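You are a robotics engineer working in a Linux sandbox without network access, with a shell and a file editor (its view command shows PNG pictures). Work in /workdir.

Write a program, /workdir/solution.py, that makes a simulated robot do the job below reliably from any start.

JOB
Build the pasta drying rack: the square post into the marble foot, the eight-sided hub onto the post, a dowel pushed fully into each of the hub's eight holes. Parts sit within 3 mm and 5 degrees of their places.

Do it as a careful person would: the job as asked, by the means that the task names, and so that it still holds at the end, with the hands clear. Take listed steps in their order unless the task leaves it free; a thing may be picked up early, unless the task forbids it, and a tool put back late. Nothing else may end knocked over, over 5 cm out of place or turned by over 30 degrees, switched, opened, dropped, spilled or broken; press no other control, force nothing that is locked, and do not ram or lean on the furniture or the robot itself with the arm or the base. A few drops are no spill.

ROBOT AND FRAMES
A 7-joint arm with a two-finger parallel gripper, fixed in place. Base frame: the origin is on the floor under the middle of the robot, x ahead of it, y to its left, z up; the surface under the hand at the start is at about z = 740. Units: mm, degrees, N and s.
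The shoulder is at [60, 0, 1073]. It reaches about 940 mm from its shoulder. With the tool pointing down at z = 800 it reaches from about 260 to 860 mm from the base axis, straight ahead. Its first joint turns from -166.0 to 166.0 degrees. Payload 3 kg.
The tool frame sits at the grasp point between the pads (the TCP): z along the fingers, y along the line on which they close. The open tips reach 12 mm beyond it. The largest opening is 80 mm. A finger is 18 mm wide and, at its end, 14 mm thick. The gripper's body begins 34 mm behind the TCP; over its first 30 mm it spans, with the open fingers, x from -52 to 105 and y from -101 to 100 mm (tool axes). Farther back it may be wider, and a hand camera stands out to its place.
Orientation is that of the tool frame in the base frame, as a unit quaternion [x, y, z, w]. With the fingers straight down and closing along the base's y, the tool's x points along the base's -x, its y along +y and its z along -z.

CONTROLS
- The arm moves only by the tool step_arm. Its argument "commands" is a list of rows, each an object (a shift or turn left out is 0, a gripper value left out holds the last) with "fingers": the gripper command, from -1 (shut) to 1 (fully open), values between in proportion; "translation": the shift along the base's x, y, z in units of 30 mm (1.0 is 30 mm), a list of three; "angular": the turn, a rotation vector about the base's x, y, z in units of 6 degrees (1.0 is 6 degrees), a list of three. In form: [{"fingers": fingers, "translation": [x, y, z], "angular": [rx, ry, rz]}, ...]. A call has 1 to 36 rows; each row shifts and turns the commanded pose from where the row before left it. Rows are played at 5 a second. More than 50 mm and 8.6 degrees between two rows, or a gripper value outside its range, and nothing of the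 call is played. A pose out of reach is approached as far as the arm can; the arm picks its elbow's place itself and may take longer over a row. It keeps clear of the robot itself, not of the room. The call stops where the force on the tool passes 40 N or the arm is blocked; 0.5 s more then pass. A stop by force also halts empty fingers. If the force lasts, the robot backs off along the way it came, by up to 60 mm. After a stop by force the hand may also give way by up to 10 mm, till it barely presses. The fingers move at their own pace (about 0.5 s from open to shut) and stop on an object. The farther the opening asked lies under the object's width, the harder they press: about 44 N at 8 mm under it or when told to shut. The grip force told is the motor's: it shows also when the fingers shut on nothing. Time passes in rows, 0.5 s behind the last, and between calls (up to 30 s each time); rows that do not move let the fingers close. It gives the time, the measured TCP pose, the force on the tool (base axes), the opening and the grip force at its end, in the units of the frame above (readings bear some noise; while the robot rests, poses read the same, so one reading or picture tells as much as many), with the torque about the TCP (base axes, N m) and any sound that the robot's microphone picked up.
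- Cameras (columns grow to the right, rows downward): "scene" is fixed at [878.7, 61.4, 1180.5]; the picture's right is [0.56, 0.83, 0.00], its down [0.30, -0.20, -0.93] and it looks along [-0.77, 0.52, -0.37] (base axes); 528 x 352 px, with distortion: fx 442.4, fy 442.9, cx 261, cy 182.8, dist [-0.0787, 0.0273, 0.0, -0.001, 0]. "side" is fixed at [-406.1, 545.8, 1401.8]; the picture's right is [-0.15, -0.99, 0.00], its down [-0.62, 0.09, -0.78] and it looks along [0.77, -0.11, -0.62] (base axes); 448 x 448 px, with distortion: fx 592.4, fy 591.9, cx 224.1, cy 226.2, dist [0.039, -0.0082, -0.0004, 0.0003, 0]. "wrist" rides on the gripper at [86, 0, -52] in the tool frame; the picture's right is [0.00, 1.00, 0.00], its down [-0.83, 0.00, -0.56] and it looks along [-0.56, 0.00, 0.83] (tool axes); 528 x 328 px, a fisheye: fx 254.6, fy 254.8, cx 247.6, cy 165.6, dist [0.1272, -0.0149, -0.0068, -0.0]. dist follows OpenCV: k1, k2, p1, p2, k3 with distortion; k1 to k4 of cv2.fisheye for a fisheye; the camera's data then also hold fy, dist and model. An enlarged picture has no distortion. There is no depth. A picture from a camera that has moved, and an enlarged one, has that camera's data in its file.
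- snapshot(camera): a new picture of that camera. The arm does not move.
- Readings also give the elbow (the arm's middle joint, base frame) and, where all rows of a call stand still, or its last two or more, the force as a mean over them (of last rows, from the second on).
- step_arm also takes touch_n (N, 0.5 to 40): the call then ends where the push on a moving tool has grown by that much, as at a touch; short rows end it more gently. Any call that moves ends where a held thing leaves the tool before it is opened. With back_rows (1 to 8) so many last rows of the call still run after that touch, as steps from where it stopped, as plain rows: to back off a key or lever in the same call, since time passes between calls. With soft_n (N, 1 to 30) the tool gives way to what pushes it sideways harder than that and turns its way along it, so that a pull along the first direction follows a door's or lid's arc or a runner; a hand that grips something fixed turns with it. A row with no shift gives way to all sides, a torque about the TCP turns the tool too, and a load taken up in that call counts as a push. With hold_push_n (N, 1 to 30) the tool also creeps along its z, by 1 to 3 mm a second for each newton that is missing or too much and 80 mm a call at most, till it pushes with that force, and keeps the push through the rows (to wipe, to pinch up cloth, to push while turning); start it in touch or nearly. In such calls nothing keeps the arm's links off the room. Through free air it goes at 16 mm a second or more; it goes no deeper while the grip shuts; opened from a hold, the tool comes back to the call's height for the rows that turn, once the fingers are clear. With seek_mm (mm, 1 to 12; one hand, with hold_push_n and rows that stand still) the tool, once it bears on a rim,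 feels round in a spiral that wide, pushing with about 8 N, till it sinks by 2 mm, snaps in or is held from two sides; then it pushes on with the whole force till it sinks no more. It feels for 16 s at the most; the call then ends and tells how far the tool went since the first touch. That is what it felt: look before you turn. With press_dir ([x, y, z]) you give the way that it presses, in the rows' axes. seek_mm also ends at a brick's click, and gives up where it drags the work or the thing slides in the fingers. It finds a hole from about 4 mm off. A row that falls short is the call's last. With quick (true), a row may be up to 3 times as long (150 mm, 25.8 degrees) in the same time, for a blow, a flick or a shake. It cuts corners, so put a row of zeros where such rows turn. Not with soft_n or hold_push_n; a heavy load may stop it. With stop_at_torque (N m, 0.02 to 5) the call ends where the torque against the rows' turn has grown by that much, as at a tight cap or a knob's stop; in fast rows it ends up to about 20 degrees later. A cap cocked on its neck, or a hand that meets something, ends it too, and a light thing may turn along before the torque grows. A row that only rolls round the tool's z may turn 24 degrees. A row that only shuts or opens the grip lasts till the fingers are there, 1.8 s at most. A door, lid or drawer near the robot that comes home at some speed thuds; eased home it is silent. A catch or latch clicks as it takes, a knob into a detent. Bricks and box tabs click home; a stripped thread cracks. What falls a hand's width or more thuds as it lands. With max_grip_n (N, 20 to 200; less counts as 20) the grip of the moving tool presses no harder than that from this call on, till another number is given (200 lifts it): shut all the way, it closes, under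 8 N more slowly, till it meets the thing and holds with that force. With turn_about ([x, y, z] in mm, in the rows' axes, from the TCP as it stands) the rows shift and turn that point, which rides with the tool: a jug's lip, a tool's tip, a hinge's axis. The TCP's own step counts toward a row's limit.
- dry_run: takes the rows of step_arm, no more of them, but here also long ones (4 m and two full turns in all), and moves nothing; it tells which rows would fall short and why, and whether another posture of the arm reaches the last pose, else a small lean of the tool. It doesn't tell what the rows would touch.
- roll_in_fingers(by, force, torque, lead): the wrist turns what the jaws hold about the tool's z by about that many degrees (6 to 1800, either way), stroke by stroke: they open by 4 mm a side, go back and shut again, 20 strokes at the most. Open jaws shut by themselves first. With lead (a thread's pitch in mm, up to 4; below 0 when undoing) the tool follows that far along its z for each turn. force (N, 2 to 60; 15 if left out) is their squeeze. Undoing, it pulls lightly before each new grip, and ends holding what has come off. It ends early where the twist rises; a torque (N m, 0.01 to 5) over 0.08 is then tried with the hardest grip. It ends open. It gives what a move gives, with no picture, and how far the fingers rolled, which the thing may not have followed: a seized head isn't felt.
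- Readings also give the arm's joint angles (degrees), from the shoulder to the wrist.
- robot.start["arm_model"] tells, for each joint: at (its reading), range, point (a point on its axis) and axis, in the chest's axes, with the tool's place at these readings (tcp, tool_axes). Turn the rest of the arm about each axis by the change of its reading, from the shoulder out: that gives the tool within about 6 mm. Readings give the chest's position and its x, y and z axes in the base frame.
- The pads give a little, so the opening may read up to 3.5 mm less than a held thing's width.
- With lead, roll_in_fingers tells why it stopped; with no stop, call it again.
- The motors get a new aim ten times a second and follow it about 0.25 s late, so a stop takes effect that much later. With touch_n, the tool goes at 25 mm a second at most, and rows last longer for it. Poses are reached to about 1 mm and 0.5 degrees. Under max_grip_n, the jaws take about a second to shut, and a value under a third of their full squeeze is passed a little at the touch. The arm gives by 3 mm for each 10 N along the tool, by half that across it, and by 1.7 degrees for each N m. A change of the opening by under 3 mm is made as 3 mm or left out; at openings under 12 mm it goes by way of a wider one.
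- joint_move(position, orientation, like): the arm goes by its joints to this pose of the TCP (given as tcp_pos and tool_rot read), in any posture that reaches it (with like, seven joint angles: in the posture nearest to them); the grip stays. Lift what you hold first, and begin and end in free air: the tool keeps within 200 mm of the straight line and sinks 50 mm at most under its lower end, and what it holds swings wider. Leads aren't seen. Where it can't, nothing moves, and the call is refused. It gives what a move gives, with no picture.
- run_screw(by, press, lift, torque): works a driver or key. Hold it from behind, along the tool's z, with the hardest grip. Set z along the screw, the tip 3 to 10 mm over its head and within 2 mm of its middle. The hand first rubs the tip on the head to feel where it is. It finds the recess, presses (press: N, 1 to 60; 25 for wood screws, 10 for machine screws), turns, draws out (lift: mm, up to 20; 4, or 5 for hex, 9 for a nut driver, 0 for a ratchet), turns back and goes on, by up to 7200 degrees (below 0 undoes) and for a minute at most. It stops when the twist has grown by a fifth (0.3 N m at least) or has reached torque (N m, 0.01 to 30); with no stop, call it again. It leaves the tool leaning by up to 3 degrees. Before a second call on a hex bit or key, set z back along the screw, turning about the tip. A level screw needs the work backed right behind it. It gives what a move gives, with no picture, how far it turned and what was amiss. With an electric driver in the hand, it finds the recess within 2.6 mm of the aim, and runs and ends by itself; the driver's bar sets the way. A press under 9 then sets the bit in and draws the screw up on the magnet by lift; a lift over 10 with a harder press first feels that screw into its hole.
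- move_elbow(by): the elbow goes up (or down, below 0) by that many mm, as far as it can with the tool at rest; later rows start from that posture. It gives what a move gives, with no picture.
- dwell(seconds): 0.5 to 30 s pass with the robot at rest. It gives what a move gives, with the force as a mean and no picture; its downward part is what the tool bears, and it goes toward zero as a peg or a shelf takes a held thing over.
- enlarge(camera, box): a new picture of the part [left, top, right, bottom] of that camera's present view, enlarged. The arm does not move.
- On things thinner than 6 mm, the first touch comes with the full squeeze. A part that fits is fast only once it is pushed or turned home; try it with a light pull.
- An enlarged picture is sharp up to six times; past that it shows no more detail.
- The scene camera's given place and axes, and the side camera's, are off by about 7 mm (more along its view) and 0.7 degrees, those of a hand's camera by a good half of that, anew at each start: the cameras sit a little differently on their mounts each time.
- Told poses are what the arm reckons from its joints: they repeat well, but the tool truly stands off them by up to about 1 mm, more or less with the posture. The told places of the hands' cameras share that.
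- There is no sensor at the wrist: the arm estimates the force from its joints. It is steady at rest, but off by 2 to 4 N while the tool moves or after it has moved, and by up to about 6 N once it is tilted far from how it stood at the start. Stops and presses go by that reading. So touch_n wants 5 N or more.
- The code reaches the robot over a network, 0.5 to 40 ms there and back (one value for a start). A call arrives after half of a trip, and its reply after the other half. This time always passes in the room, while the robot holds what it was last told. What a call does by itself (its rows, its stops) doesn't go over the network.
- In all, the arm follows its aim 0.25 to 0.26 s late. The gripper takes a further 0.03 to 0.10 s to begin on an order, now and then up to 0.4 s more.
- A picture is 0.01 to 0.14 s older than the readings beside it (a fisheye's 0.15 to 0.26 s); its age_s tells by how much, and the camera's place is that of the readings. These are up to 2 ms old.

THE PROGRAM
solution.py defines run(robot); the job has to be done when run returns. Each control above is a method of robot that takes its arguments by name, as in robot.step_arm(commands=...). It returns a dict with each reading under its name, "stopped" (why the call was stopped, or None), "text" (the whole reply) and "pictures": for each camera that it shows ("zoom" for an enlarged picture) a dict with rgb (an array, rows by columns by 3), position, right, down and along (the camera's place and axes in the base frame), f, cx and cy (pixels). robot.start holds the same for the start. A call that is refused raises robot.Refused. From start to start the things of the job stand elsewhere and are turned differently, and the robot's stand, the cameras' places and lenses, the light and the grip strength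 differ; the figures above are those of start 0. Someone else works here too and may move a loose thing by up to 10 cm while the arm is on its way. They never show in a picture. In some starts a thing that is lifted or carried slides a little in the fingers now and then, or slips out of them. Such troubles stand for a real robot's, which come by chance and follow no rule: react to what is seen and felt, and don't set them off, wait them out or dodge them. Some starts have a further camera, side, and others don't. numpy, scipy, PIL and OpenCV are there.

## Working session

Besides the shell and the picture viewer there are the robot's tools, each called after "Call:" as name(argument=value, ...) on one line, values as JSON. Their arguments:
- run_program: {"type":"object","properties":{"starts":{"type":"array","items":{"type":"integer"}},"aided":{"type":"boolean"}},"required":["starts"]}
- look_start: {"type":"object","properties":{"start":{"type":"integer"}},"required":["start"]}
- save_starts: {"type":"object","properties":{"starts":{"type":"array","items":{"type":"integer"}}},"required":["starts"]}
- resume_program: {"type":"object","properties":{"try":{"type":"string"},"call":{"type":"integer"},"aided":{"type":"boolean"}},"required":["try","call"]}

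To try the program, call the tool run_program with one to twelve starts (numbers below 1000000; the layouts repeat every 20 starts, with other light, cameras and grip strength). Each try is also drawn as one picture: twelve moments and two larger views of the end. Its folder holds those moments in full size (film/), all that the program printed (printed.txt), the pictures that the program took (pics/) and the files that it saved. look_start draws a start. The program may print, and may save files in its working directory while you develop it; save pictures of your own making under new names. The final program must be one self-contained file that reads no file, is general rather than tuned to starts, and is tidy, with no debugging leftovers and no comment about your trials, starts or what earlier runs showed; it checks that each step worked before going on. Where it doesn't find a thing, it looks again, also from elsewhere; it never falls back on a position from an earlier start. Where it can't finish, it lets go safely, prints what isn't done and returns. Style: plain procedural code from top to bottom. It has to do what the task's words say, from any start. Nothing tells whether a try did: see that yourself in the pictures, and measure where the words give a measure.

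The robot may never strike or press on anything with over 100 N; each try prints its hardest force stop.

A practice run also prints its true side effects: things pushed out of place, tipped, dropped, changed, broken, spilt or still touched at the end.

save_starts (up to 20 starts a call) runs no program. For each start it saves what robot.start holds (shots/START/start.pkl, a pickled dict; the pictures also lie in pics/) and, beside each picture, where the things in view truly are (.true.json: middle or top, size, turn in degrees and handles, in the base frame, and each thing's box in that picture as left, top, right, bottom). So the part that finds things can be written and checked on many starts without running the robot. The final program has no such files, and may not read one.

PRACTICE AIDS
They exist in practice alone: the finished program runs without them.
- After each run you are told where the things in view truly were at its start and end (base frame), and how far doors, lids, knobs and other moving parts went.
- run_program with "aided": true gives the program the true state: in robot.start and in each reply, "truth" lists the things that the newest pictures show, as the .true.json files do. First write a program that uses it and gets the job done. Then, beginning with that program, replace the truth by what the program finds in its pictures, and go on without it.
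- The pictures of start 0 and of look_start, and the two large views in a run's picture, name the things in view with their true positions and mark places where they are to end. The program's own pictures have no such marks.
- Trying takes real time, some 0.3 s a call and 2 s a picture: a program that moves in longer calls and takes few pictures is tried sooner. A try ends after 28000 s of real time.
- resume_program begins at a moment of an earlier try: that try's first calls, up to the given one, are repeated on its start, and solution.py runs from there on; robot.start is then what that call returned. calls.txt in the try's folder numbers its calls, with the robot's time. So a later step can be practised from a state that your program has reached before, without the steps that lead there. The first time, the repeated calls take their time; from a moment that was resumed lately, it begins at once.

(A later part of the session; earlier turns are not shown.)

Call:
run_program(starts=[40,41,42,43,44,45,46,47,48,49,50,51], aided=true)

```text
start 40: the program ran to its end; ended at 328 s after 242 calls; force stops 0; side effects: none; picture: runs/038_start40/film.png
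truly, at the start (base frame, mm): marble foot middle [235.0, 616.0, 767.0], turned -130.0 degrees; square post middle [430.0, 653.0, 752.0], turned -49.0 degrees; eight-sided hub middle [97.0, 537.0, 779.0], turned 43.0 degrees; dowel middle [259.0, 375.0, 758.0], turned 38.0 degrees; dowel middle [286.0, 395.0, 758.0], turned 38.0 degrees; dowel middle [313.0, 416.0, 758.0], turned 38.0 degrees; dowel middle [340.0, 437.0, 758.0], turned 38.0 degrees; dowel middle [367.0, 458.0, 758.0], turned 38.0 degrees; dowel middle [394.0, 479.0, 758.0], turned 38.0 degrees; dowel middle [421.0, 499.0, 758.0], turned 38.0 degrees; dowel middle [448.0, 520.0, 758.0], turned 38.0 degrees; dowel rest middle [354.0, 448.0, 749.0], turned -52.0 degrees; whey pan middle [474.0, 290.0, 751.0], turned 45.0 degrees
truly, at the end (base frame, mm): marble foot middle [235.0, 616.0, 767.0], turned -130.0 degrees; square post middle [235.0, 616.0, 866.0], turned 141.0 degrees; eight-sided hub middle [235.0, 616.0, 997.0], turned -39.0 degrees; dowel middle [259.0, 375.0, 758.0], turned 38.0 degrees; dowel middle [286.0, 395.0, 758.0], turned 38.0 degrees; dowel middle [313.0, 416.0, 758.0], turned 38.0 degrees; dowel middle [340.0, 437.0, 758.0], turned 38.0 degrees; dowel middle [367.0, 458.0, 758.0], turned 38.0 degrees; dowel middle [394.0, 479.0, 758.0], turned 38.0 degrees; dowel middle [421.0, 499.0, 758.0], turned 38.0 degrees; dowel middle [448.0, 520.0, 758.0], turned 38.0 degrees; dowel rest middle [354.0, 448.0, 749.0], turned -52.0 degrees
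truly, parts that move: brown mailer right inner wall turns from 90 (shut) to 0 (open) degrees: 0 at the start, 0 to 0 on the way, 0 at the end; brown mailer right wall top turns from 90 (shut) to 0 (open) degrees: 0 at the start, 0 to 0 on the way, 0 at the end; brown mailer right outer wall turns from 90 (shut) to 0 (open) degrees: -0 at the start, -0 to -0 on the way, -0 at the end; brown mailer right back ear turns from 90 (shut) to 0 (open) degrees: 0 at the start, 0 to 0 on the way, 0 at the end; brown mailer right lid wing turns from 90 (shut) to 0 (open) degrees: 0 at the start, 0 to 0 on the way, 0 at the end; brown mailer right front ear turns from 90 (shut) to 0 (open) degrees: -0 at the start, -0 to -0 on the way, -0 at the end
Trouble: test: tipped.

start 41: the program ran to its end; ended at 200 s after 138 calls; force stops 0; side effects: none; picture: runs/038_start41/film.png
truly, at the start (base frame, mm): marble foot middle [455.0, 578.0, 767.0], turned -48.0 degrees; square post middle [573.0, 650.0, 752.0], turned -47.0 degrees; eight-sided hub middle [300.0, 498.0, 779.0], turned -73.0 degrees; dowel middle [463.0, 301.0, 758.0], turned 39.0 degrees; dowel middle [489.0, 323.0, 758.0], turned 39.0 degrees; dowel middle [516.0, 344.0, 758.0], turned 39.0 degrees; dowel middle [542.0, 365.0, 758.0], turned 39.0 degrees; dowel middle [569.0, 386.0, 758.0], turned 39.0 degrees; dowel middle [596.0, 408.0, 758.0], turned 39.0 degrees; dowel middle [622.0, 429.0, 758.0], turned 39.0 degrees; dowel middle [649.0, 450.0, 758.0], turned 39.0 degrees; brown mailer right front ear middle [162.0, 613.0, 741.0], turned to -0.0 degrees (shut 90.0, open 0.0); brown mailer front wall middle [75.0, 698.0, 741.0], turned to 0.0 degrees (shut 90.0, open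 0.0); brown mailer right outer wall middle [227.0, 670.0, 741.0], turned to -0.0 degrees (shut 90.0, open 0.0); brown mailer right wall top middle [250.0, 647.0, 741.0], turned to 0.0 degrees (shut 90.0, open 0.0); brown mailer right inner wall middle [273.0, 624.0, 741.0], turned to 0.0 degrees (shut 90.0, open 0.0)
truly, at the end (base frame, mm): marble foot middle [455.0, 578.0, 767.0], turned -48.0 degrees; square post middle [455.0, 578.0, 866.0], turned 132.0 degrees; eight-sided hub middle [455.0, 578.0, 997.0], turned 132.0 degrees; dowel middle [463.0, 301.0, 758.0], turned 39.0 degrees; dowel middle [489.0, 323.0, 758.0], turned 39.0 degrees; dowel middle [516.0, 344.0, 758.0], turned 39.0 degrees; dowel middle [542.0, 365.0, 758.0], turned 39.0 degrees; dowel middle [569.0, 386.0, 758.0], turned 39.0 degrees; dowel middle [596.0, 408.0, 758.0], turned 39.0 degrees; dowel middle [622.0, 429.0, 758.0], turned 39.0 degrees; dowel middle [649.0, 450.0, 758.0], turned 39.0 degrees; dowel rest middle [556.0, 376.0, 749.0], turned -51.0 degrees
truly, parts that move: brown mailer right front ear turns from 90 (shut) to 0 (open) degrees: -0 at the start, -0 to -0 on the way, -0 at the end; brown mailer front wall turns from 90 (shut) to 0 (open) degrees: 0 at the start, 0 to 0 on the way, 0 at the end; brown mailer right outer wall turns from 90 (shut) to 0 (open) degrees: -0 at the start, -0 to -0 on the way, -0 at the end; brown mailer right wall top turns from 90 (shut) to 0 (open) degrees: 0 at the start, 0 to 0 on the way, 0 at the end; brown mailer right inner wall turns from 90 (shut) to 0 (open) degrees: 0 at the start, 0 to 0 on the way, 0 at the end; brown mailer right back ear turns from 90 (shut) to 0 (open) degrees: 0 at the start, 0 to 0 on the way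, 0 at the end; brown mailer right lid wing turns from 90 (shut) to 0 (open) degrees: 0 at the start, 0 to 0 on the way, 0 at the end
Trouble: there is no way back.

start 42: the program ran to its end; ended at 370 s after 316 calls; force stops 0; side effects: none; picture: runs/038_start42/film.png
truly, at the start (base frame, mm): marble foot middle [277.0, 652.0, 767.0], turned 37.0 degrees; square post middle [382.0, 741.0, 752.0], turned -46.0 degrees; eight-sided hub middle [103.0, 591.0, 779.0], turned 20.0 degrees; dowel middle [287.0, 365.0, 758.0], turned 45.0 degrees; dowel middle [311.0, 389.0, 758.0], turned 45.0 degrees; dowel middle [335.0, 413.0, 758.0], turned 45.0 degrees; dowel middle [359.0, 437.0, 758.0], turned 45.0 degrees; dowel middle [383.0, 461.0, 758.0], turned 45.0 degrees; dowel middle [407.0, 485.0, 758.0], turned 45.0 degrees; dowel middle [431.0, 509.0, 758.0], turned 45.0 degrees; dowel middle [455.0, 533.0, 758.0], turned 45.0 degrees; brown mailer right front ear middle [-15.0, 719.0, 741.0], turned to -0.0 degrees (shut 90.0, open 0.0); brown mailer right inner wall middle [96.0, 730.0, 741.0], turned to 0.0 degrees (shut 90.0, open 0.0); brown mailer right wall top middle [74.0, 753.0, 741.0], turned to 0.0 degrees (shut 90.0, open 0.0)
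truly, at the end (base frame, mm): marble foot middle [277.0, 652.0, 767.0], turned 37.0 degrees; square post middle [277.0, 652.0, 866.0], turned 127.0 degrees; eight-sided hub middle [277.0, 652.0, 997.0], turned 38.0 degrees; dowel middle [287.0, 365.0, 758.0], turned 45.0 degrees; dowel middle [311.0, 389.0, 758.0], turned 45.0 degrees; dowel middle [335.0, 413.0, 758.0], turned 45.0 degrees; dowel middle [359.0, 437.0, 758.0], turned 45.0 degrees; dowel middle [383.0, 461.0, 758.0], turned 45.0 degrees; dowel middle [407.0, 485.0, 758.0], turned 45.0 degrees; dowel middle [431.0, 509.0, 758.0], turned 45.0 degrees; dowel middle [455.0, 533.0, 758.0], turned 45.0 degrees; dowel rest middle [371.0, 450.0, 749.0], turned -45.0 degrees
truly, parts that move: brown mailer right front ear turns from 90 (shut) to 0 (open) degrees: -0 at the start, -0 to -0 on the way, -0 at the end; brown mailer right inner wall turns from 90 (shut) to 0 (open) degrees: 0 at the start, 0 to 0 on the way, 0 at the end; brown mailer right wall top turns from 90 (shut) to 0 (open) degrees: 0 at the start, 0 to 0 on the way, 0 at the end; brown mailer right outer wall turns from 90 (shut) to 0 (open) degrees: -0 at the start, -0 to -0 on the way, -0 at the end; brown mailer right back ear turns from 90 (shut) to 0 (open) degrees: 0 at the start, 0 to 0 on the way, 0 at the end; brown mailer right lid wing turns from 90 (shut) to 0 (open) degrees: 0 at the start, 0 to 0 on the way, 0 at the end; brown mailer front wall turns from 90 (shut) to 0 (open) degrees: 0 at the start, 0 to 0 on the way, 0 at the end
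Trouble: test: tipped.

start 43: the program ran to its end; ended at 641 s after 525 calls; force stops 0; side effects: none; picture: runs/038_start43/film.png
truly, at the start (base frame, mm): marble foot middle [260.0, 627.0, 767.0], turned -54.0 degrees; square post middle [423.0, 699.0, 752.0], turned -38.0 degrees; eight-sided hub middle [214.0, 457.0, 779.0], turned 139.0 degrees; dowel middle [314.0, 346.0, 758.0], turned 48.0 degrees; dowel middle [337.0, 371.0, 758.0], turned 48.0 degrees; dowel middle [360.0, 397.0, 758.0], turned 48.0 degrees; dowel middle [383.0, 422.0, 758.0], turned 48.0 degrees; dowel middle [406.0, 447.0, 758.0], turned 48.0 degrees; dowel middle [429.0, 472.0, 758.0], turned 48.0 degrees; dowel middle [452.0, 497.0, 758.0], turned 48.0 degrees; dowel middle [475.0, 522.0, 758.0], turned 48.0 degrees; dowel rest middle [395.0, 435.0, 749.0], turned -42.0 degrees; whey pan middle [544.0, 290.0, 751.0], turned 45.0 degrees
truly, at the end (base frame, mm): marble foot middle [260.0, 627.0, 767.0], turned -53.0 degrees; square post middle [260.0, 627.0, 866.0], turned 37.0 degrees; eight-sided hub middle [259.0, 627.0, 997.0], turned 127.0 degrees; dowel middle [314.0, 346.0, 758.0], turned 48.0 degrees; dowel middle [337.0, 371.0, 758.0], turned 48.0 degrees; dowel middle [360.0, 397.0, 758.0], turned 48.0 degrees; dowel middle [383.0, 422.0, 758.0], turned 48.0 degrees; dowel middle [406.0, 447.0, 758.0], turned 48.0 degrees; dowel middle [429.0, 472.0, 758.0], turned 48.0 degrees; dowel middle [452.0, 497.0, 758.0], turned 48.0 degrees; dowel middle [475.0, 522.0, 758.0], turned 48.0 degrees; dowel rest middle [395.0, 435.0, 749.0], turned -42.0 degrees
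truly, parts that move: brown mailer right inner wall turns from 90 (shut) to 0 (open) degrees: 0 at the start, 0 to 0 on the way, 0 at the end; brown mailer right wall top turns from 90 (shut) to 0 (open) degrees: 0 at the start, 0 to 0 on the way, 0 at the end; brown mailer right outer wall turns from 90 (shut) to 0 (open) degrees: -0 at the start, -0 to -0 on the way, -0 at the end; brown mailer right back ear turns from 90 (shut) to 0 (open) degrees: 0 at the start, 0 to 0 on the way, 0 at the end; brown mailer right front ear turns from 90 (shut) to 0 (open) degrees: -0 at the start, -0 to -0 on the way, -0 at the end; brown mailer right lid wing turns from 90 (shut) to 0 (open) degrees: 0 at the start, 0 to 0 on the way, 0 at the end
Trouble: the post didn't go into the foot.
Trouble: test: tipped.

start 44: the program ran to its end; ended at 297 s after 241 calls; force stops 0; side effects: none; picture: runs/038_start44/film.png
truly, at the start (base frame, mm): marble foot middle [303.0, 599.0, 767.0], turned -31.0 degrees; square post middle [501.0, 587.0, 752.0], turned -40.0 degrees; eight-sided hub middle [252.0, 417.0, 779.0], turned -48.0 degrees; dowel middle [370.0, 290.0, 758.0], turned 45.0 degrees; dowel middle [394.0, 315.0, 758.0], turned 45.0 degrees; dowel middle [418.0, 339.0, 758.0], turned 45.0 degrees; dowel middle [442.0, 363.0, 758.0], turned 45.0 degrees; dowel middle [466.0, 387.0, 758.0], turned 45.0 degrees; dowel middle [490.0, 411.0, 758.0], turned 45.0 degrees; dowel middle [514.0, 435.0, 758.0], turned 45.0 degrees; dowel middle [538.0, 459.0, 758.0], turned 45.0 degrees; dowel rest middle [455.0, 375.0, 749.0], turned -45.0 degrees; whey pan middle [580.0, 255.0, 751.0], turned 45.0 degrees
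truly, at the end (base frame, mm): marble foot middle [303.0, 599.0, 767.0], turned -31.0 degrees; square post middle [303.0, 599.0, 866.0], turned 149.0 degrees; eight-sided hub middle [303.0, 599.0, 997.0], turned -31.0 degrees; dowel middle [370.0, 290.0, 758.0], turned 45.0 degrees; dowel middle [394.0, 315.0, 758.0], turned 45.0 degrees; dowel middle [418.0, 339.0, 758.0], turned 45.0 degrees; dowel middle [442.0, 363.0, 758.0], turned 45.0 degrees; dowel middle [466.0, 387.0, 758.0], turned 45.0 degrees; dowel middle [490.0, 411.0, 758.0], turned 45.0 degrees; dowel middle [514.0, 435.0, 758.0], turned 45.0 degrees; dowel middle [538.0, 459.0, 758.0], turned 45.0 degrees; dowel rest middle [455.0, 375.0, 749.0], turned -45.0 degrees; brown mailer right inner wall middle [167.0, 660.0, 741.0], turned to 0.0 degrees (shut 90.0, open 0.0)
truly, parts that move: brown mailer right inner wall turns from 90 (shut) to 0 (open) degrees: 0 at the start, 0 to 0 on the way, 0 at the end; brown mailer right wall top turns from 90 (shut) to 0 (open) degrees: 0 at the start, 0 to 0 on the way, 0 at the end; brown mailer right front ear turns from 90 (shut) to 0 (open) degrees: -0 at the start, -0 to -0 on the way, -0 at the end; brown mailer right outer wall turns from 90 (shut) to 0 (open) degrees: -0 at the start, -0 to -0 on the way, -0 at the end; brown mailer right back ear turns from 90 (shut) to 0 (open) degrees: 0 at the start, 0 to 0 on the way, 0 at the end; brown mailer right lid wing turns from 90 (shut) to 0 (open) degrees: 0 at the start, 0 to 0 on the way, 0 at the end
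Trouble: test: tipped.

start 45: the program ran to its end; ended at 294 s after 224 calls; force stops 0; side effects: none; picture: runs/038_start45/film.png
truly, at the start (base frame, mm): marble foot middle [269.0, 630.0, 767.0], turned -46.0 degrees; square post middle [410.0, 722.0, 752.0], turned -43.0 degrees; eight-sided hub middle [247.0, 443.0, 779.0], turned 138.0 degrees; dowel middle [371.0, 337.0, 758.0], turned 49.0 degrees; dowel middle [393.0, 362.0, 758.0], turned 49.0 degrees; dowel middle [416.0, 388.0, 758.0], turned 49.0 degrees; dowel middle [438.0, 414.0, 758.0], turned 49.0 degrees; dowel middle [460.0, 440.0, 758.0], turned 49.0 degrees; dowel middle [482.0, 465.0, 758.0], turned 49.0 degrees; dowel middle [504.0, 491.0, 758.0], turned 49.0 degrees; dowel middle [526.0, 517.0, 758.0], turned 49.0 degrees; brown mailer right front ear middle [20.0, 684.0, 741.0], turned to -0.0 degrees (shut 90.0, open 0.0); brown mailer right inner wall middle [131.0, 695.0, 741.0], turned to 0.0 degrees (shut 90.0, open 0.0); brown mailer right wall top middle [109.0, 717.0, 741.0], turned to 0.0 degrees (shut 90.0, open 0.0)
truly, at the end (base frame, mm): marble foot middle [269.0, 630.0, 767.0], turned -46.0 degrees; square post middle [269.0, 630.0, 866.0], turned 44.0 degrees; eight-sided hub middle [269.0, 630.0, 997.0], turned 134.0 degrees; dowel middle [371.0, 337.0, 758.0], turned 49.0 degrees; dowel middle [393.0, 362.0, 758.0], turned 49.0 degrees; dowel middle [416.0, 388.0, 758.0], turned 49.0 degrees; dowel middle [438.0, 414.0, 758.0], turned 49.0 degrees; dowel middle [460.0, 440.0, 758.0], turned 49.0 degrees; dowel middle [482.0, 465.0, 758.0], turned 49.0 degrees; dowel middle [504.0, 491.0, 758.0], turned 49.0 degrees; dowel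 middle [526.0, 517.0, 758.0], turned 49.0 degrees
truly, parts that move: brown mailer right front ear turns from 90 (shut) to 0 (open) degrees: -0 at the start, -0 to -0 on the way, -0 at the end; brown mailer right inner wall turns from 90 (shut) to 0 (open) degrees: 0 at the start, 0 to 0 on the way, 0 at the end; brown mailer right wall top turns from 90 (shut) to 0 (open) degrees: 0 at the start, 0 to 0 on the way, 0 at the end; brown mailer right outer wall turns from 90 (shut) to 0 (open) degrees: -0 at the start, -0 to -0 on the way, -0 at the end; brown mailer right back ear turns from 90 (shut) to 0 (open) degrees: 0 at the start, 0 to 0 on the way, 0 at the end; brown mailer right lid wing turns from 90 (shut) to 0 (open) degrees: 0 at the start, 0 to 0 on the way, 0 at the end
Trouble: test: tipped.

start 46: the program ran to its end; ended at 304 s after 205 calls; force stops 0; side effects: none; picture: runs/038_start46/film.png
truly, at the start (base frame, mm): marble foot middle [370.0, 541.0, 767.0], turned -50.0 degrees; square post middle [541.0, 615.0, 752.0], turned -50.0 degrees; eight-sided hub middle [217.0, 461.0, 779.0], turned -98.0 degrees; dowel middle [394.0, 262.0, 758.0], turned 47.0 degrees; dowel middle [417.0, 287.0, 758.0], turned 47.0 degrees; dowel middle [440.0, 311.0, 758.0], turned 47.0 degrees; dowel middle [463.0, 336.0, 758.0], turned 47.0 degrees; dowel middle [486.0, 361.0, 758.0], turned 47.0 degrees; dowel middle [509.0, 386.0, 758.0], turned 47.0 degrees; dowel middle [533.0, 411.0, 758.0], turned 47.0 degrees; dowel middle [556.0, 436.0, 758.0], turned 47.0 degrees; brown mailer right front ear middle [91.0, 613.0, 741.0], turned to -0.0 degrees (shut 90.0, open 0.0); brown mailer right inner wall middle [202.0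, 624.0, 741.0], turned to 0.0 degrees (shut 90.0, open 0.0); brown mailer right wall top middle [180.0, 647.0, 741.0], turned to 0.0 degrees (shut 90.0, open 0.0); brown mailer right outer wall middle [157.0, 670.0, 741.0], turned to -0.0 degrees (shut 90.0, open 0.0); dowel rest middle [475.0, 349.0, 749.0], turned -43.0 degrees
truly, at the end (base frame, mm): marble foot middle [370.0, 542.0, 767.0], turned -50.0 degrees; square post middle [370.0, 542.0, 866.0], turned 130.0 degrees; eight-sided hub middle [370.0, 542.0, 997.0], turned -50.0 degrees; dowel middle [394.0, 262.0, 758.0], turned 47.0 degrees; dowel middle [417.0, 287.0, 758.0], turned 47.0 degrees; dowel middle [440.0, 311.0, 758.0], turned 47.0 degrees; dowel middle [463.0, 336.0, 758.0], turned 47.0 degrees; dowel middle [486.0, 361.0, 758.0], turned 47.0 degrees; dowel middle [509.0, 386.0, 758.0], turned 47.0 degrees; dowel middle [533.0, 411.0, 758.0], turned 47.0 degrees; dowel middle [556.0, 436.0, 758.0], turned 47.0 degrees; dowel rest middle [475.0, 349.0, 749.0], turned -43.0 degrees
truly, parts that move: brown mailer right front ear turns from 90 (shut) to 0 (open) degrees: -0 at the start, -0 to -0 on the way, -0 at the end; brown mailer right inner wall turns from 90 (shut) to 0 (open) degrees: 0 at the start, 0 to 0 on the way, 0 at the end; brown mailer right wall top turns from 90 (shut) to 0 (open) degrees: 0 at the start, 0 to 0 on the way, 0 at the end; brown mailer right outer wall turns from 90 (shut) to 0 (open) degrees: -0 at the start, -0 to -0 on the way, -0 at the end; brown mailer right back ear turns from 90 (shut) to 0 (open) degrees: 0 at the start, 0 to 0 on the way, 0 at the end; brown mailer right lid wing turns from 90 (shut) to 0 (open) degrees: 0 at the start,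 0 to 0 on the way, 0 at the end
Trouble: test: tipped.

start 47: the program ran to its end; ended at 306 s after 207 calls; force stops 0; side effects: none; picture: runs/038_start47/film.png
truly, at the start (base frame, mm): marble foot middle [319.0, 624.0, 767.0], turned -51.0 degrees; square post middle [479.0, 655.0, 752.0], turned -47.0 degrees; eight-sided hub middle [207.0, 510.0, 779.0], turned -52.0 degrees; dowel middle [312.0, 362.0, 758.0], turned 37.0 degrees; dowel middle [339.0, 382.0, 758.0], turned 37.0 degrees; dowel middle [367.0, 403.0, 758.0], turned 37.0 degrees; dowel middle [394.0, 423.0, 758.0], turned 37.0 degrees; dowel middle [421.0, 444.0, 758.0], turned 37.0 degrees; dowel middle [448.0, 464.0, 758.0], turned 37.0 degrees; dowel middle [475.0, 485.0, 758.0], turned 37.0 degrees; dowel middle [502.0, 505.0, 758.0], turned 37.0 degrees; dowel rest middle [408.0, 434.0, 749.0], turned -53.0 degrees; whey pan middle [544.0, 290.0, 751.0], turned 45.0 degrees; curd mould middle [615.0, 148.0, 773.0], turned 45.0 degrees
truly, at the end (base frame, mm): marble foot middle [319.0, 624.0, 767.0], turned -51.0 degrees; square post middle [319.0, 624.0, 866.0], turned 129.0 degrees; eight-sided hub middle [319.0, 624.0, 997.0], turned -140.0 degrees; dowel middle [312.0, 362.0, 758.0], turned 37.0 degrees; dowel middle [339.0, 382.0, 758.0], turned 37.0 degrees; dowel middle [367.0, 403.0, 758.0], turned 37.0 degrees; dowel middle [394.0, 423.0, 758.0], turned 37.0 degrees; dowel middle [421.0, 444.0, 758.0], turned 37.0 degrees; dowel middle [448.0, 464.0, 758.0], turned 37.0 degrees; dowel middle [475.0, 485.0, 758.0], turned 37.0 degrees; dowel middle [502.0, 505.0, 758.0], turned 37.0 degrees; dowel rest middle [408.0, 434.0, 749.0],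 turned -53.0 degrees
truly, parts that move: brown mailer right inner wall turns from 90 (shut) to 0 (open) degrees: 0 at the start, 0 to 0 on the way, 0 at the end; brown mailer right wall top turns from 90 (shut) to 0 (open) degrees: 0 at the start, 0 to 0 on the way, 0 at the end; brown mailer right outer wall turns from 90 (shut) to 0 (open) degrees: -0 at the start, -0 to -0 on the way, -0 at the end; brown mailer right back ear turns from 90 (shut) to 0 (open) degrees: 0 at the start, 0 to 0 on the way, 0 at the end; brown mailer right front ear turns from 90 (shut) to 0 (open) degrees: -0 at the start, -0 to -0 on the way, -0 at the end
Trouble: test: tipped.

start 48: the program ran to its end; ended at 263 s after 188 calls; force stops 0; side effects: none; picture: runs/038_start48/film.png
truly, at the start (base frame, mm): marble foot middle [324.0, 492.0, 767.0], turned -38.0 degrees; square post middle [474.0, 523.0, 752.0], turned -38.0 degrees; eight-sided hub middle [152.0, 403.0, 779.0], turned 20.0 degrees; dowel middle [350.0, 213.0, 758.0], turned 43.0 degrees; dowel middle [375.0, 236.0, 758.0], turned 43.0 degrees; dowel middle [399.0, 259.0, 758.0], turned 43.0 degrees; dowel middle [424.0, 283.0, 758.0], turned 43.0 degrees; dowel middle [449.0, 306.0, 758.0], turned 43.0 degrees; dowel middle [474.0, 329.0, 758.0], turned 43.0 degrees; dowel middle [498.0, 353.0, 758.0], turned 43.0 degrees; dowel middle [523.0, 376.0, 758.0], turned 43.0 degrees; dowel rest middle [437.0, 295.0, 749.0], turned -47.0 degrees; spice box middle [279.0, 682.0, 749.0], turned -45.0 degrees; brown mailer right inner wall middle [132.0, 554.0, 741.0], turned to 0.0 degrees (shut 90.0, open 0.0); whey pan middle [544.0, 148.0, 751.0], turned 45.0 degrees; brown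 mailer right wall top middle [109.0, 576.0, 741.0], turned to 0.0 degrees (shut 90.0, open 0.0)
truly, at the end (base frame, mm): marble foot middle [324.0, 492.0, 767.0], turned -38.0 degrees; square post middle [324.0, 492.0, 866.0], turned 142.0 degrees; eight-sided hub middle [324.0, 492.0, 997.0], turned 142.0 degrees; dowel middle [350.0, 213.0, 758.0], turned 43.0 degrees; dowel middle [375.0, 236.0, 758.0], turned 43.0 degrees; dowel middle [399.0, 259.0, 758.0], turned 43.0 degrees; dowel middle [424.0, 283.0, 758.0], turned 43.0 degrees; dowel middle [449.0, 306.0, 758.0], turned 43.0 degrees; dowel middle [474.0, 329.0, 758.0], turned 43.0 degrees; dowel middle [498.0, 353.0, 758.0], turned 43.0 degrees; dowel middle [523.0, 376.0, 758.0], turned 43.0 degrees; dowel rest middle [437.0, 295.0, 749.0], turned -47.0 degrees
truly, parts that move: brown mailer right inner wall turns from 90 (shut) to 0 (open) degrees: 0 at the start, 0 to 0 on the way, 0 at the end; brown mailer right wall top turns from 90 (shut) to 0 (open) degrees: 0 at the start, 0 to 0 on the way, 0 at the end; brown mailer right outer wall turns from 90 (shut) to 0 (open) degrees: -0 at the start, -0 to -0 on the way, -0 at the end; brown mailer right back ear turns from 90 (shut) to 0 (open) degrees: 0 at the start, 0 to 0 on the way, 0 at the end; brown mailer right lid wing turns from 90 (shut) to 0 (open) degrees: 0 at the start, 0 to 0 on the way, 0 at the end; brown mailer right front ear turns from 90 (shut) to 0 (open) degrees: -0 at the start, -0 to -0 on the way, -0 at the end
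Trouble: test: tipped.

start 49: the program ran to its end; ended at 292 s after 199 calls; force stops 0; side effects: none; picture: runs/038_start49/film.png
truly, at the start (base frame, mm): marble foot middle [380.0, 639.0, 767.0], turned -45.0 degrees; square post middle [531.0, 705.0, 752.0], turned -42.0 degrees; eight-sided hub middle [215.0, 576.0, 779.0], turned -58.0 degrees; dowel middle [389.0, 377.0, 758.0], turned 49.0 degrees; dowel middle [411.0, 402.0, 758.0], turned 49.0 degrees; dowel middle [434.0, 428.0, 758.0], turned 49.0 degrees; dowel middle [456.0, 453.0, 758.0], turned 49.0 degrees; dowel middle [478.0, 479.0, 758.0], turned 49.0 degrees; dowel middle [501.0, 504.0, 758.0], turned 49.0 degrees; dowel middle [523.0, 530.0, 758.0], turned 49.0 degrees; dowel middle [546.0, 555.0, 758.0], turned 49.0 degrees; dowel rest middle [468.0, 467.0, 749.0], turned -41.0 degrees; whey pan middle [615.0, 290.0, 751.0], turned 45.0 degrees; curd mould middle [686.0, 148.0, 773.0], turned 45.0 degrees; brown mailer right inner wall middle [202.0, 695.0, 741.0], turned to 0.0 degrees (shut 90.0, open 0.0)
truly, at the end (base frame, mm): marble foot middle [380.0, 639.0, 767.0], turned -45.0 degrees; square post middle [380.0, 639.0, 866.0], turned 44.0 degrees; eight-sided hub middle [380.0, 639.0, 997.0], turned -136.0 degrees; dowel middle [389.0, 377.0, 758.0], turned 49.0 degrees; dowel middle [411.0, 402.0, 758.0], turned 49.0 degrees; dowel middle [434.0, 428.0, 758.0], turned 49.0 degrees; dowel middle [456.0, 453.0, 758.0], turned 49.0 degrees; dowel middle [478.0, 479.0, 758.0], turned 49.0 degrees; dowel middle [501.0, 504.0, 758.0], turned 49.0 degrees; dowel middle [523.0, 530.0, 758.0], turned 49.0 degrees; dowel middle [546.0, 555.0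, 758.0], turned 49.0 degrees; dowel rest middle [468.0, 467.0, 749.0], turned -41.0 degrees
truly, parts that move: brown mailer right inner wall turns from 90 (shut) to 0 (open) degrees: 0 at the start, 0 to 0 on the way, 0 at the end; brown mailer right wall top turns from 90 (shut) to 0 (open) degrees: 0 at the start, 0 to 0 on the way, 0 at the end; brown mailer right outer wall turns from 90 (shut) to 0 (open) degrees: -0 at the start, -0 to -0 on the way, -0 at the end; brown mailer right back ear turns from 90 (shut) to 0 (open) degrees: 0 at the start, 0 to 0 on the way, 0 at the end; brown mailer right front ear turns from 90 (shut) to 0 (open) degrees: -0 at the start, -0 to -0 on the way, -0 at the end; brown mailer right lid wing turns from 90 (shut) to 0 (open) degrees: 0 at the start, 0 to 0 on the way, 0 at the end; brown mailer front wall turns from 90 (shut) to 0 (open) degrees: 0 at the start, 0 to 0 on the way, 0 at the end
Trouble: test: tipped.

start 50: the program ran to its end; ended at 294 s after 227 calls; force stops 0; side effects: none; picture: runs/038_start50/film.png
truly, at the start (base frame, mm): marble foot middle [309.0, 564.0, 767.0], turned -47.0 degrees; square post middle [427.0, 646.0, 752.0], turned -49.0 degrees; eight-sided hub middle [196.0, 451.0, 779.0], turned 118.0 degrees; dowel middle [304.0, 306.0, 758.0], turned 40.0 degrees; dowel middle [330.0, 327.0, 758.0], turned 40.0 degrees; dowel middle [356.0, 349.0, 758.0], turned 40.0 degrees; dowel middle [382.0, 371.0, 758.0], turned 40.0 degrees; dowel middle [408.0, 393.0, 758.0], turned 40.0 degrees; dowel middle [434.0, 415.0, 758.0], turned 40.0 degrees; dowel middle [460.0, 436.0, 758.0], turned 40.0 degrees; dowel middle [486.0, 458.0, 758.0], turned 40.0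 degrees; dowel rest middle [396.0, 383.0, 749.0], turned -50.0 degrees; whey pan middle [544.0, 219.0, 751.0], turned 45.0 degrees; curd mould middle [615.0, 78.0, 773.0], turned 45.0 degrees; follower disc middle [700.0, 163.0, 754.0], turned 45.0 degrees
truly, at the end (base frame, mm): marble foot middle [309.0, 564.0, 767.0], turned -47.0 degrees; square post middle [309.0, 564.0, 866.0], turned 133.0 degrees; eight-sided hub middle [309.0, 564.0, 997.0], turned 133.0 degrees; dowel middle [304.0, 306.0, 758.0], turned 40.0 degrees; dowel middle [330.0, 327.0, 758.0], turned 40.0 degrees; dowel middle [356.0, 349.0, 758.0], turned 40.0 degrees; dowel middle [382.0, 371.0, 758.0], turned 40.0 degrees; dowel middle [408.0, 393.0, 758.0], turned 40.0 degrees; dowel middle [434.0, 415.0, 758.0], turned 40.0 degrees; dowel middle [460.0, 436.0, 758.0], turned 40.0 degrees; dowel middle [486.0, 458.0, 758.0], turned 40.0 degrees; dowel rest middle [396.0, 383.0, 749.0], turned -50.0 degrees; brown mailer right inner wall middle [132.0, 624.0, 741.0], turned to 0.0 degrees (shut 90.0, open 0.0)
truly, parts that move: brown mailer right inner wall turns from 90 (shut) to 0 (open) degrees: 0 at the start, 0 to 0 on the way, 0 at the end; brown mailer right wall top turns from 90 (shut) to 0 (open) degrees: 0 at the start, 0 to 0 on the way, 0 at the end; brown mailer right outer wall turns from 90 (shut) to 0 (open) degrees: -0 at the start, -0 to -0 on the way, -0 at the end; brown mailer right back ear turns from 90 (shut) to 0 (open) degrees: 0 at the start, 0 to 0 on the way, 0 at the end; brown mailer right lid wing turns from 90 (shut) to 0 (open) degrees: 0 at the start, 0 to 0 on the way, 0 at the end; brown mailer right front ear turns from 90 (shut) to 0 (open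) degrees: -0 at the start, -0 to -0 on the way, -0 at the end
Trouble: test: tipped.

start 51: the program ran to its end; ended at 293 s after 225 calls; force stops 0; side effects: none; picture: runs/038_start51/film.png
truly, at the start (base frame, mm): marble foot middle [186.0, 573.0, 767.0], turned -40.0 degrees; square post middle [350.0, 670.0, 752.0], turned -44.0 degrees; eight-sided hub middle [98.0, 441.0, 779.0], turned 61.0 degrees; dowel middle [263.0, 304.0, 758.0], turned 48.0 degrees; dowel middle [286.0, 329.0, 758.0], turned 48.0 degrees; dowel middle [308.0, 354.0, 758.0], turned 48.0 degrees; dowel middle [331.0, 379.0, 758.0], turned 48.0 degrees; dowel middle [354.0, 405.0, 758.0], turned 48.0 degrees; dowel middle [377.0, 430.0, 758.0], turned 48.0 degrees; dowel middle [400.0, 455.0, 758.0], turned 48.0 degrees; dowel middle [423.0, 480.0, 758.0], turned 48.0 degrees; whey pan middle [438.0, 255.0, 751.0], turned 45.0 degrees; curd mould middle [509.0, 113.0, 773.0], turned 45.0 degrees; dowel rest middle [343.0, 393.0, 749.0], turned -42.0 degrees; follower disc middle [594.0, 198.0, 754.0], turned 45.0 degrees; press base middle [640.0, 435.0, 856.0], turned 45.0 degrees
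truly, at the end (base frame, mm): marble foot middle [186.0, 573.0, 767.0], turned -40.0 degrees; square post middle [186.0, 573.0, 866.0], turned 140.0 degrees; eight-sided hub middle [186.0, 573.0, 997.0], turned -131.0 degrees; dowel middle [263.0, 304.0, 758.0], turned 48.0 degrees; dowel middle [286.0, 329.0, 758.0], turned 48.0 degrees; dowel middle [308.0, 354.0, 758.0], turned 48.0 degrees; dowel middle [331.0, 379.0, 758.0], turned 48.0 degrees; dowel middle [354.0, 405.0, 758.0], turned 48.0 degrees; dowel middle [377.0, 430.0, 758.0], turned 48.0 degrees; dowel middle [400.0, 455.0, 758.0], turned 48.0 degrees; dowel middle [423.0, 480.0, 758.0], turned 48.0 degrees; dowel rest middle [343.0, 393.0, 749.0], turned -42.0 degrees; brown mailer right inner wall middle [25.0, 660.0, 741.0], turned to 0.0 degrees (shut 90.0, open 0.0)
truly, parts that move: brown mailer right inner wall turns from 90 (shut) to 0 (open) degrees: 0 at the start, 0 to 0 on the way, 0 at the end; brown mailer right wall top turns from 90 (shut) to 0 (open) degrees: 0 at the start, 0 to 0 on the way, 0 at the end; brown mailer right outer wall turns from 90 (shut) to 0 (open) degrees: -0 at the start, -0 to -0 on the way, -0 at the end; brown mailer right back ear turns from 90 (shut) to 0 (open) degrees: 0 at the start, 0 to 0 on the way, 0 at the end; brown mailer right front ear turns from 90 (shut) to 0 (open) degrees: -0 at the start, -0 to -0 on the way, -0 at the end; brown mailer right lid wing turns from 90 (shut) to 0 (open) degrees: 0 at the start, 0 to 0 on the way, 0 at the end
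Trouble: test: tipped.
```

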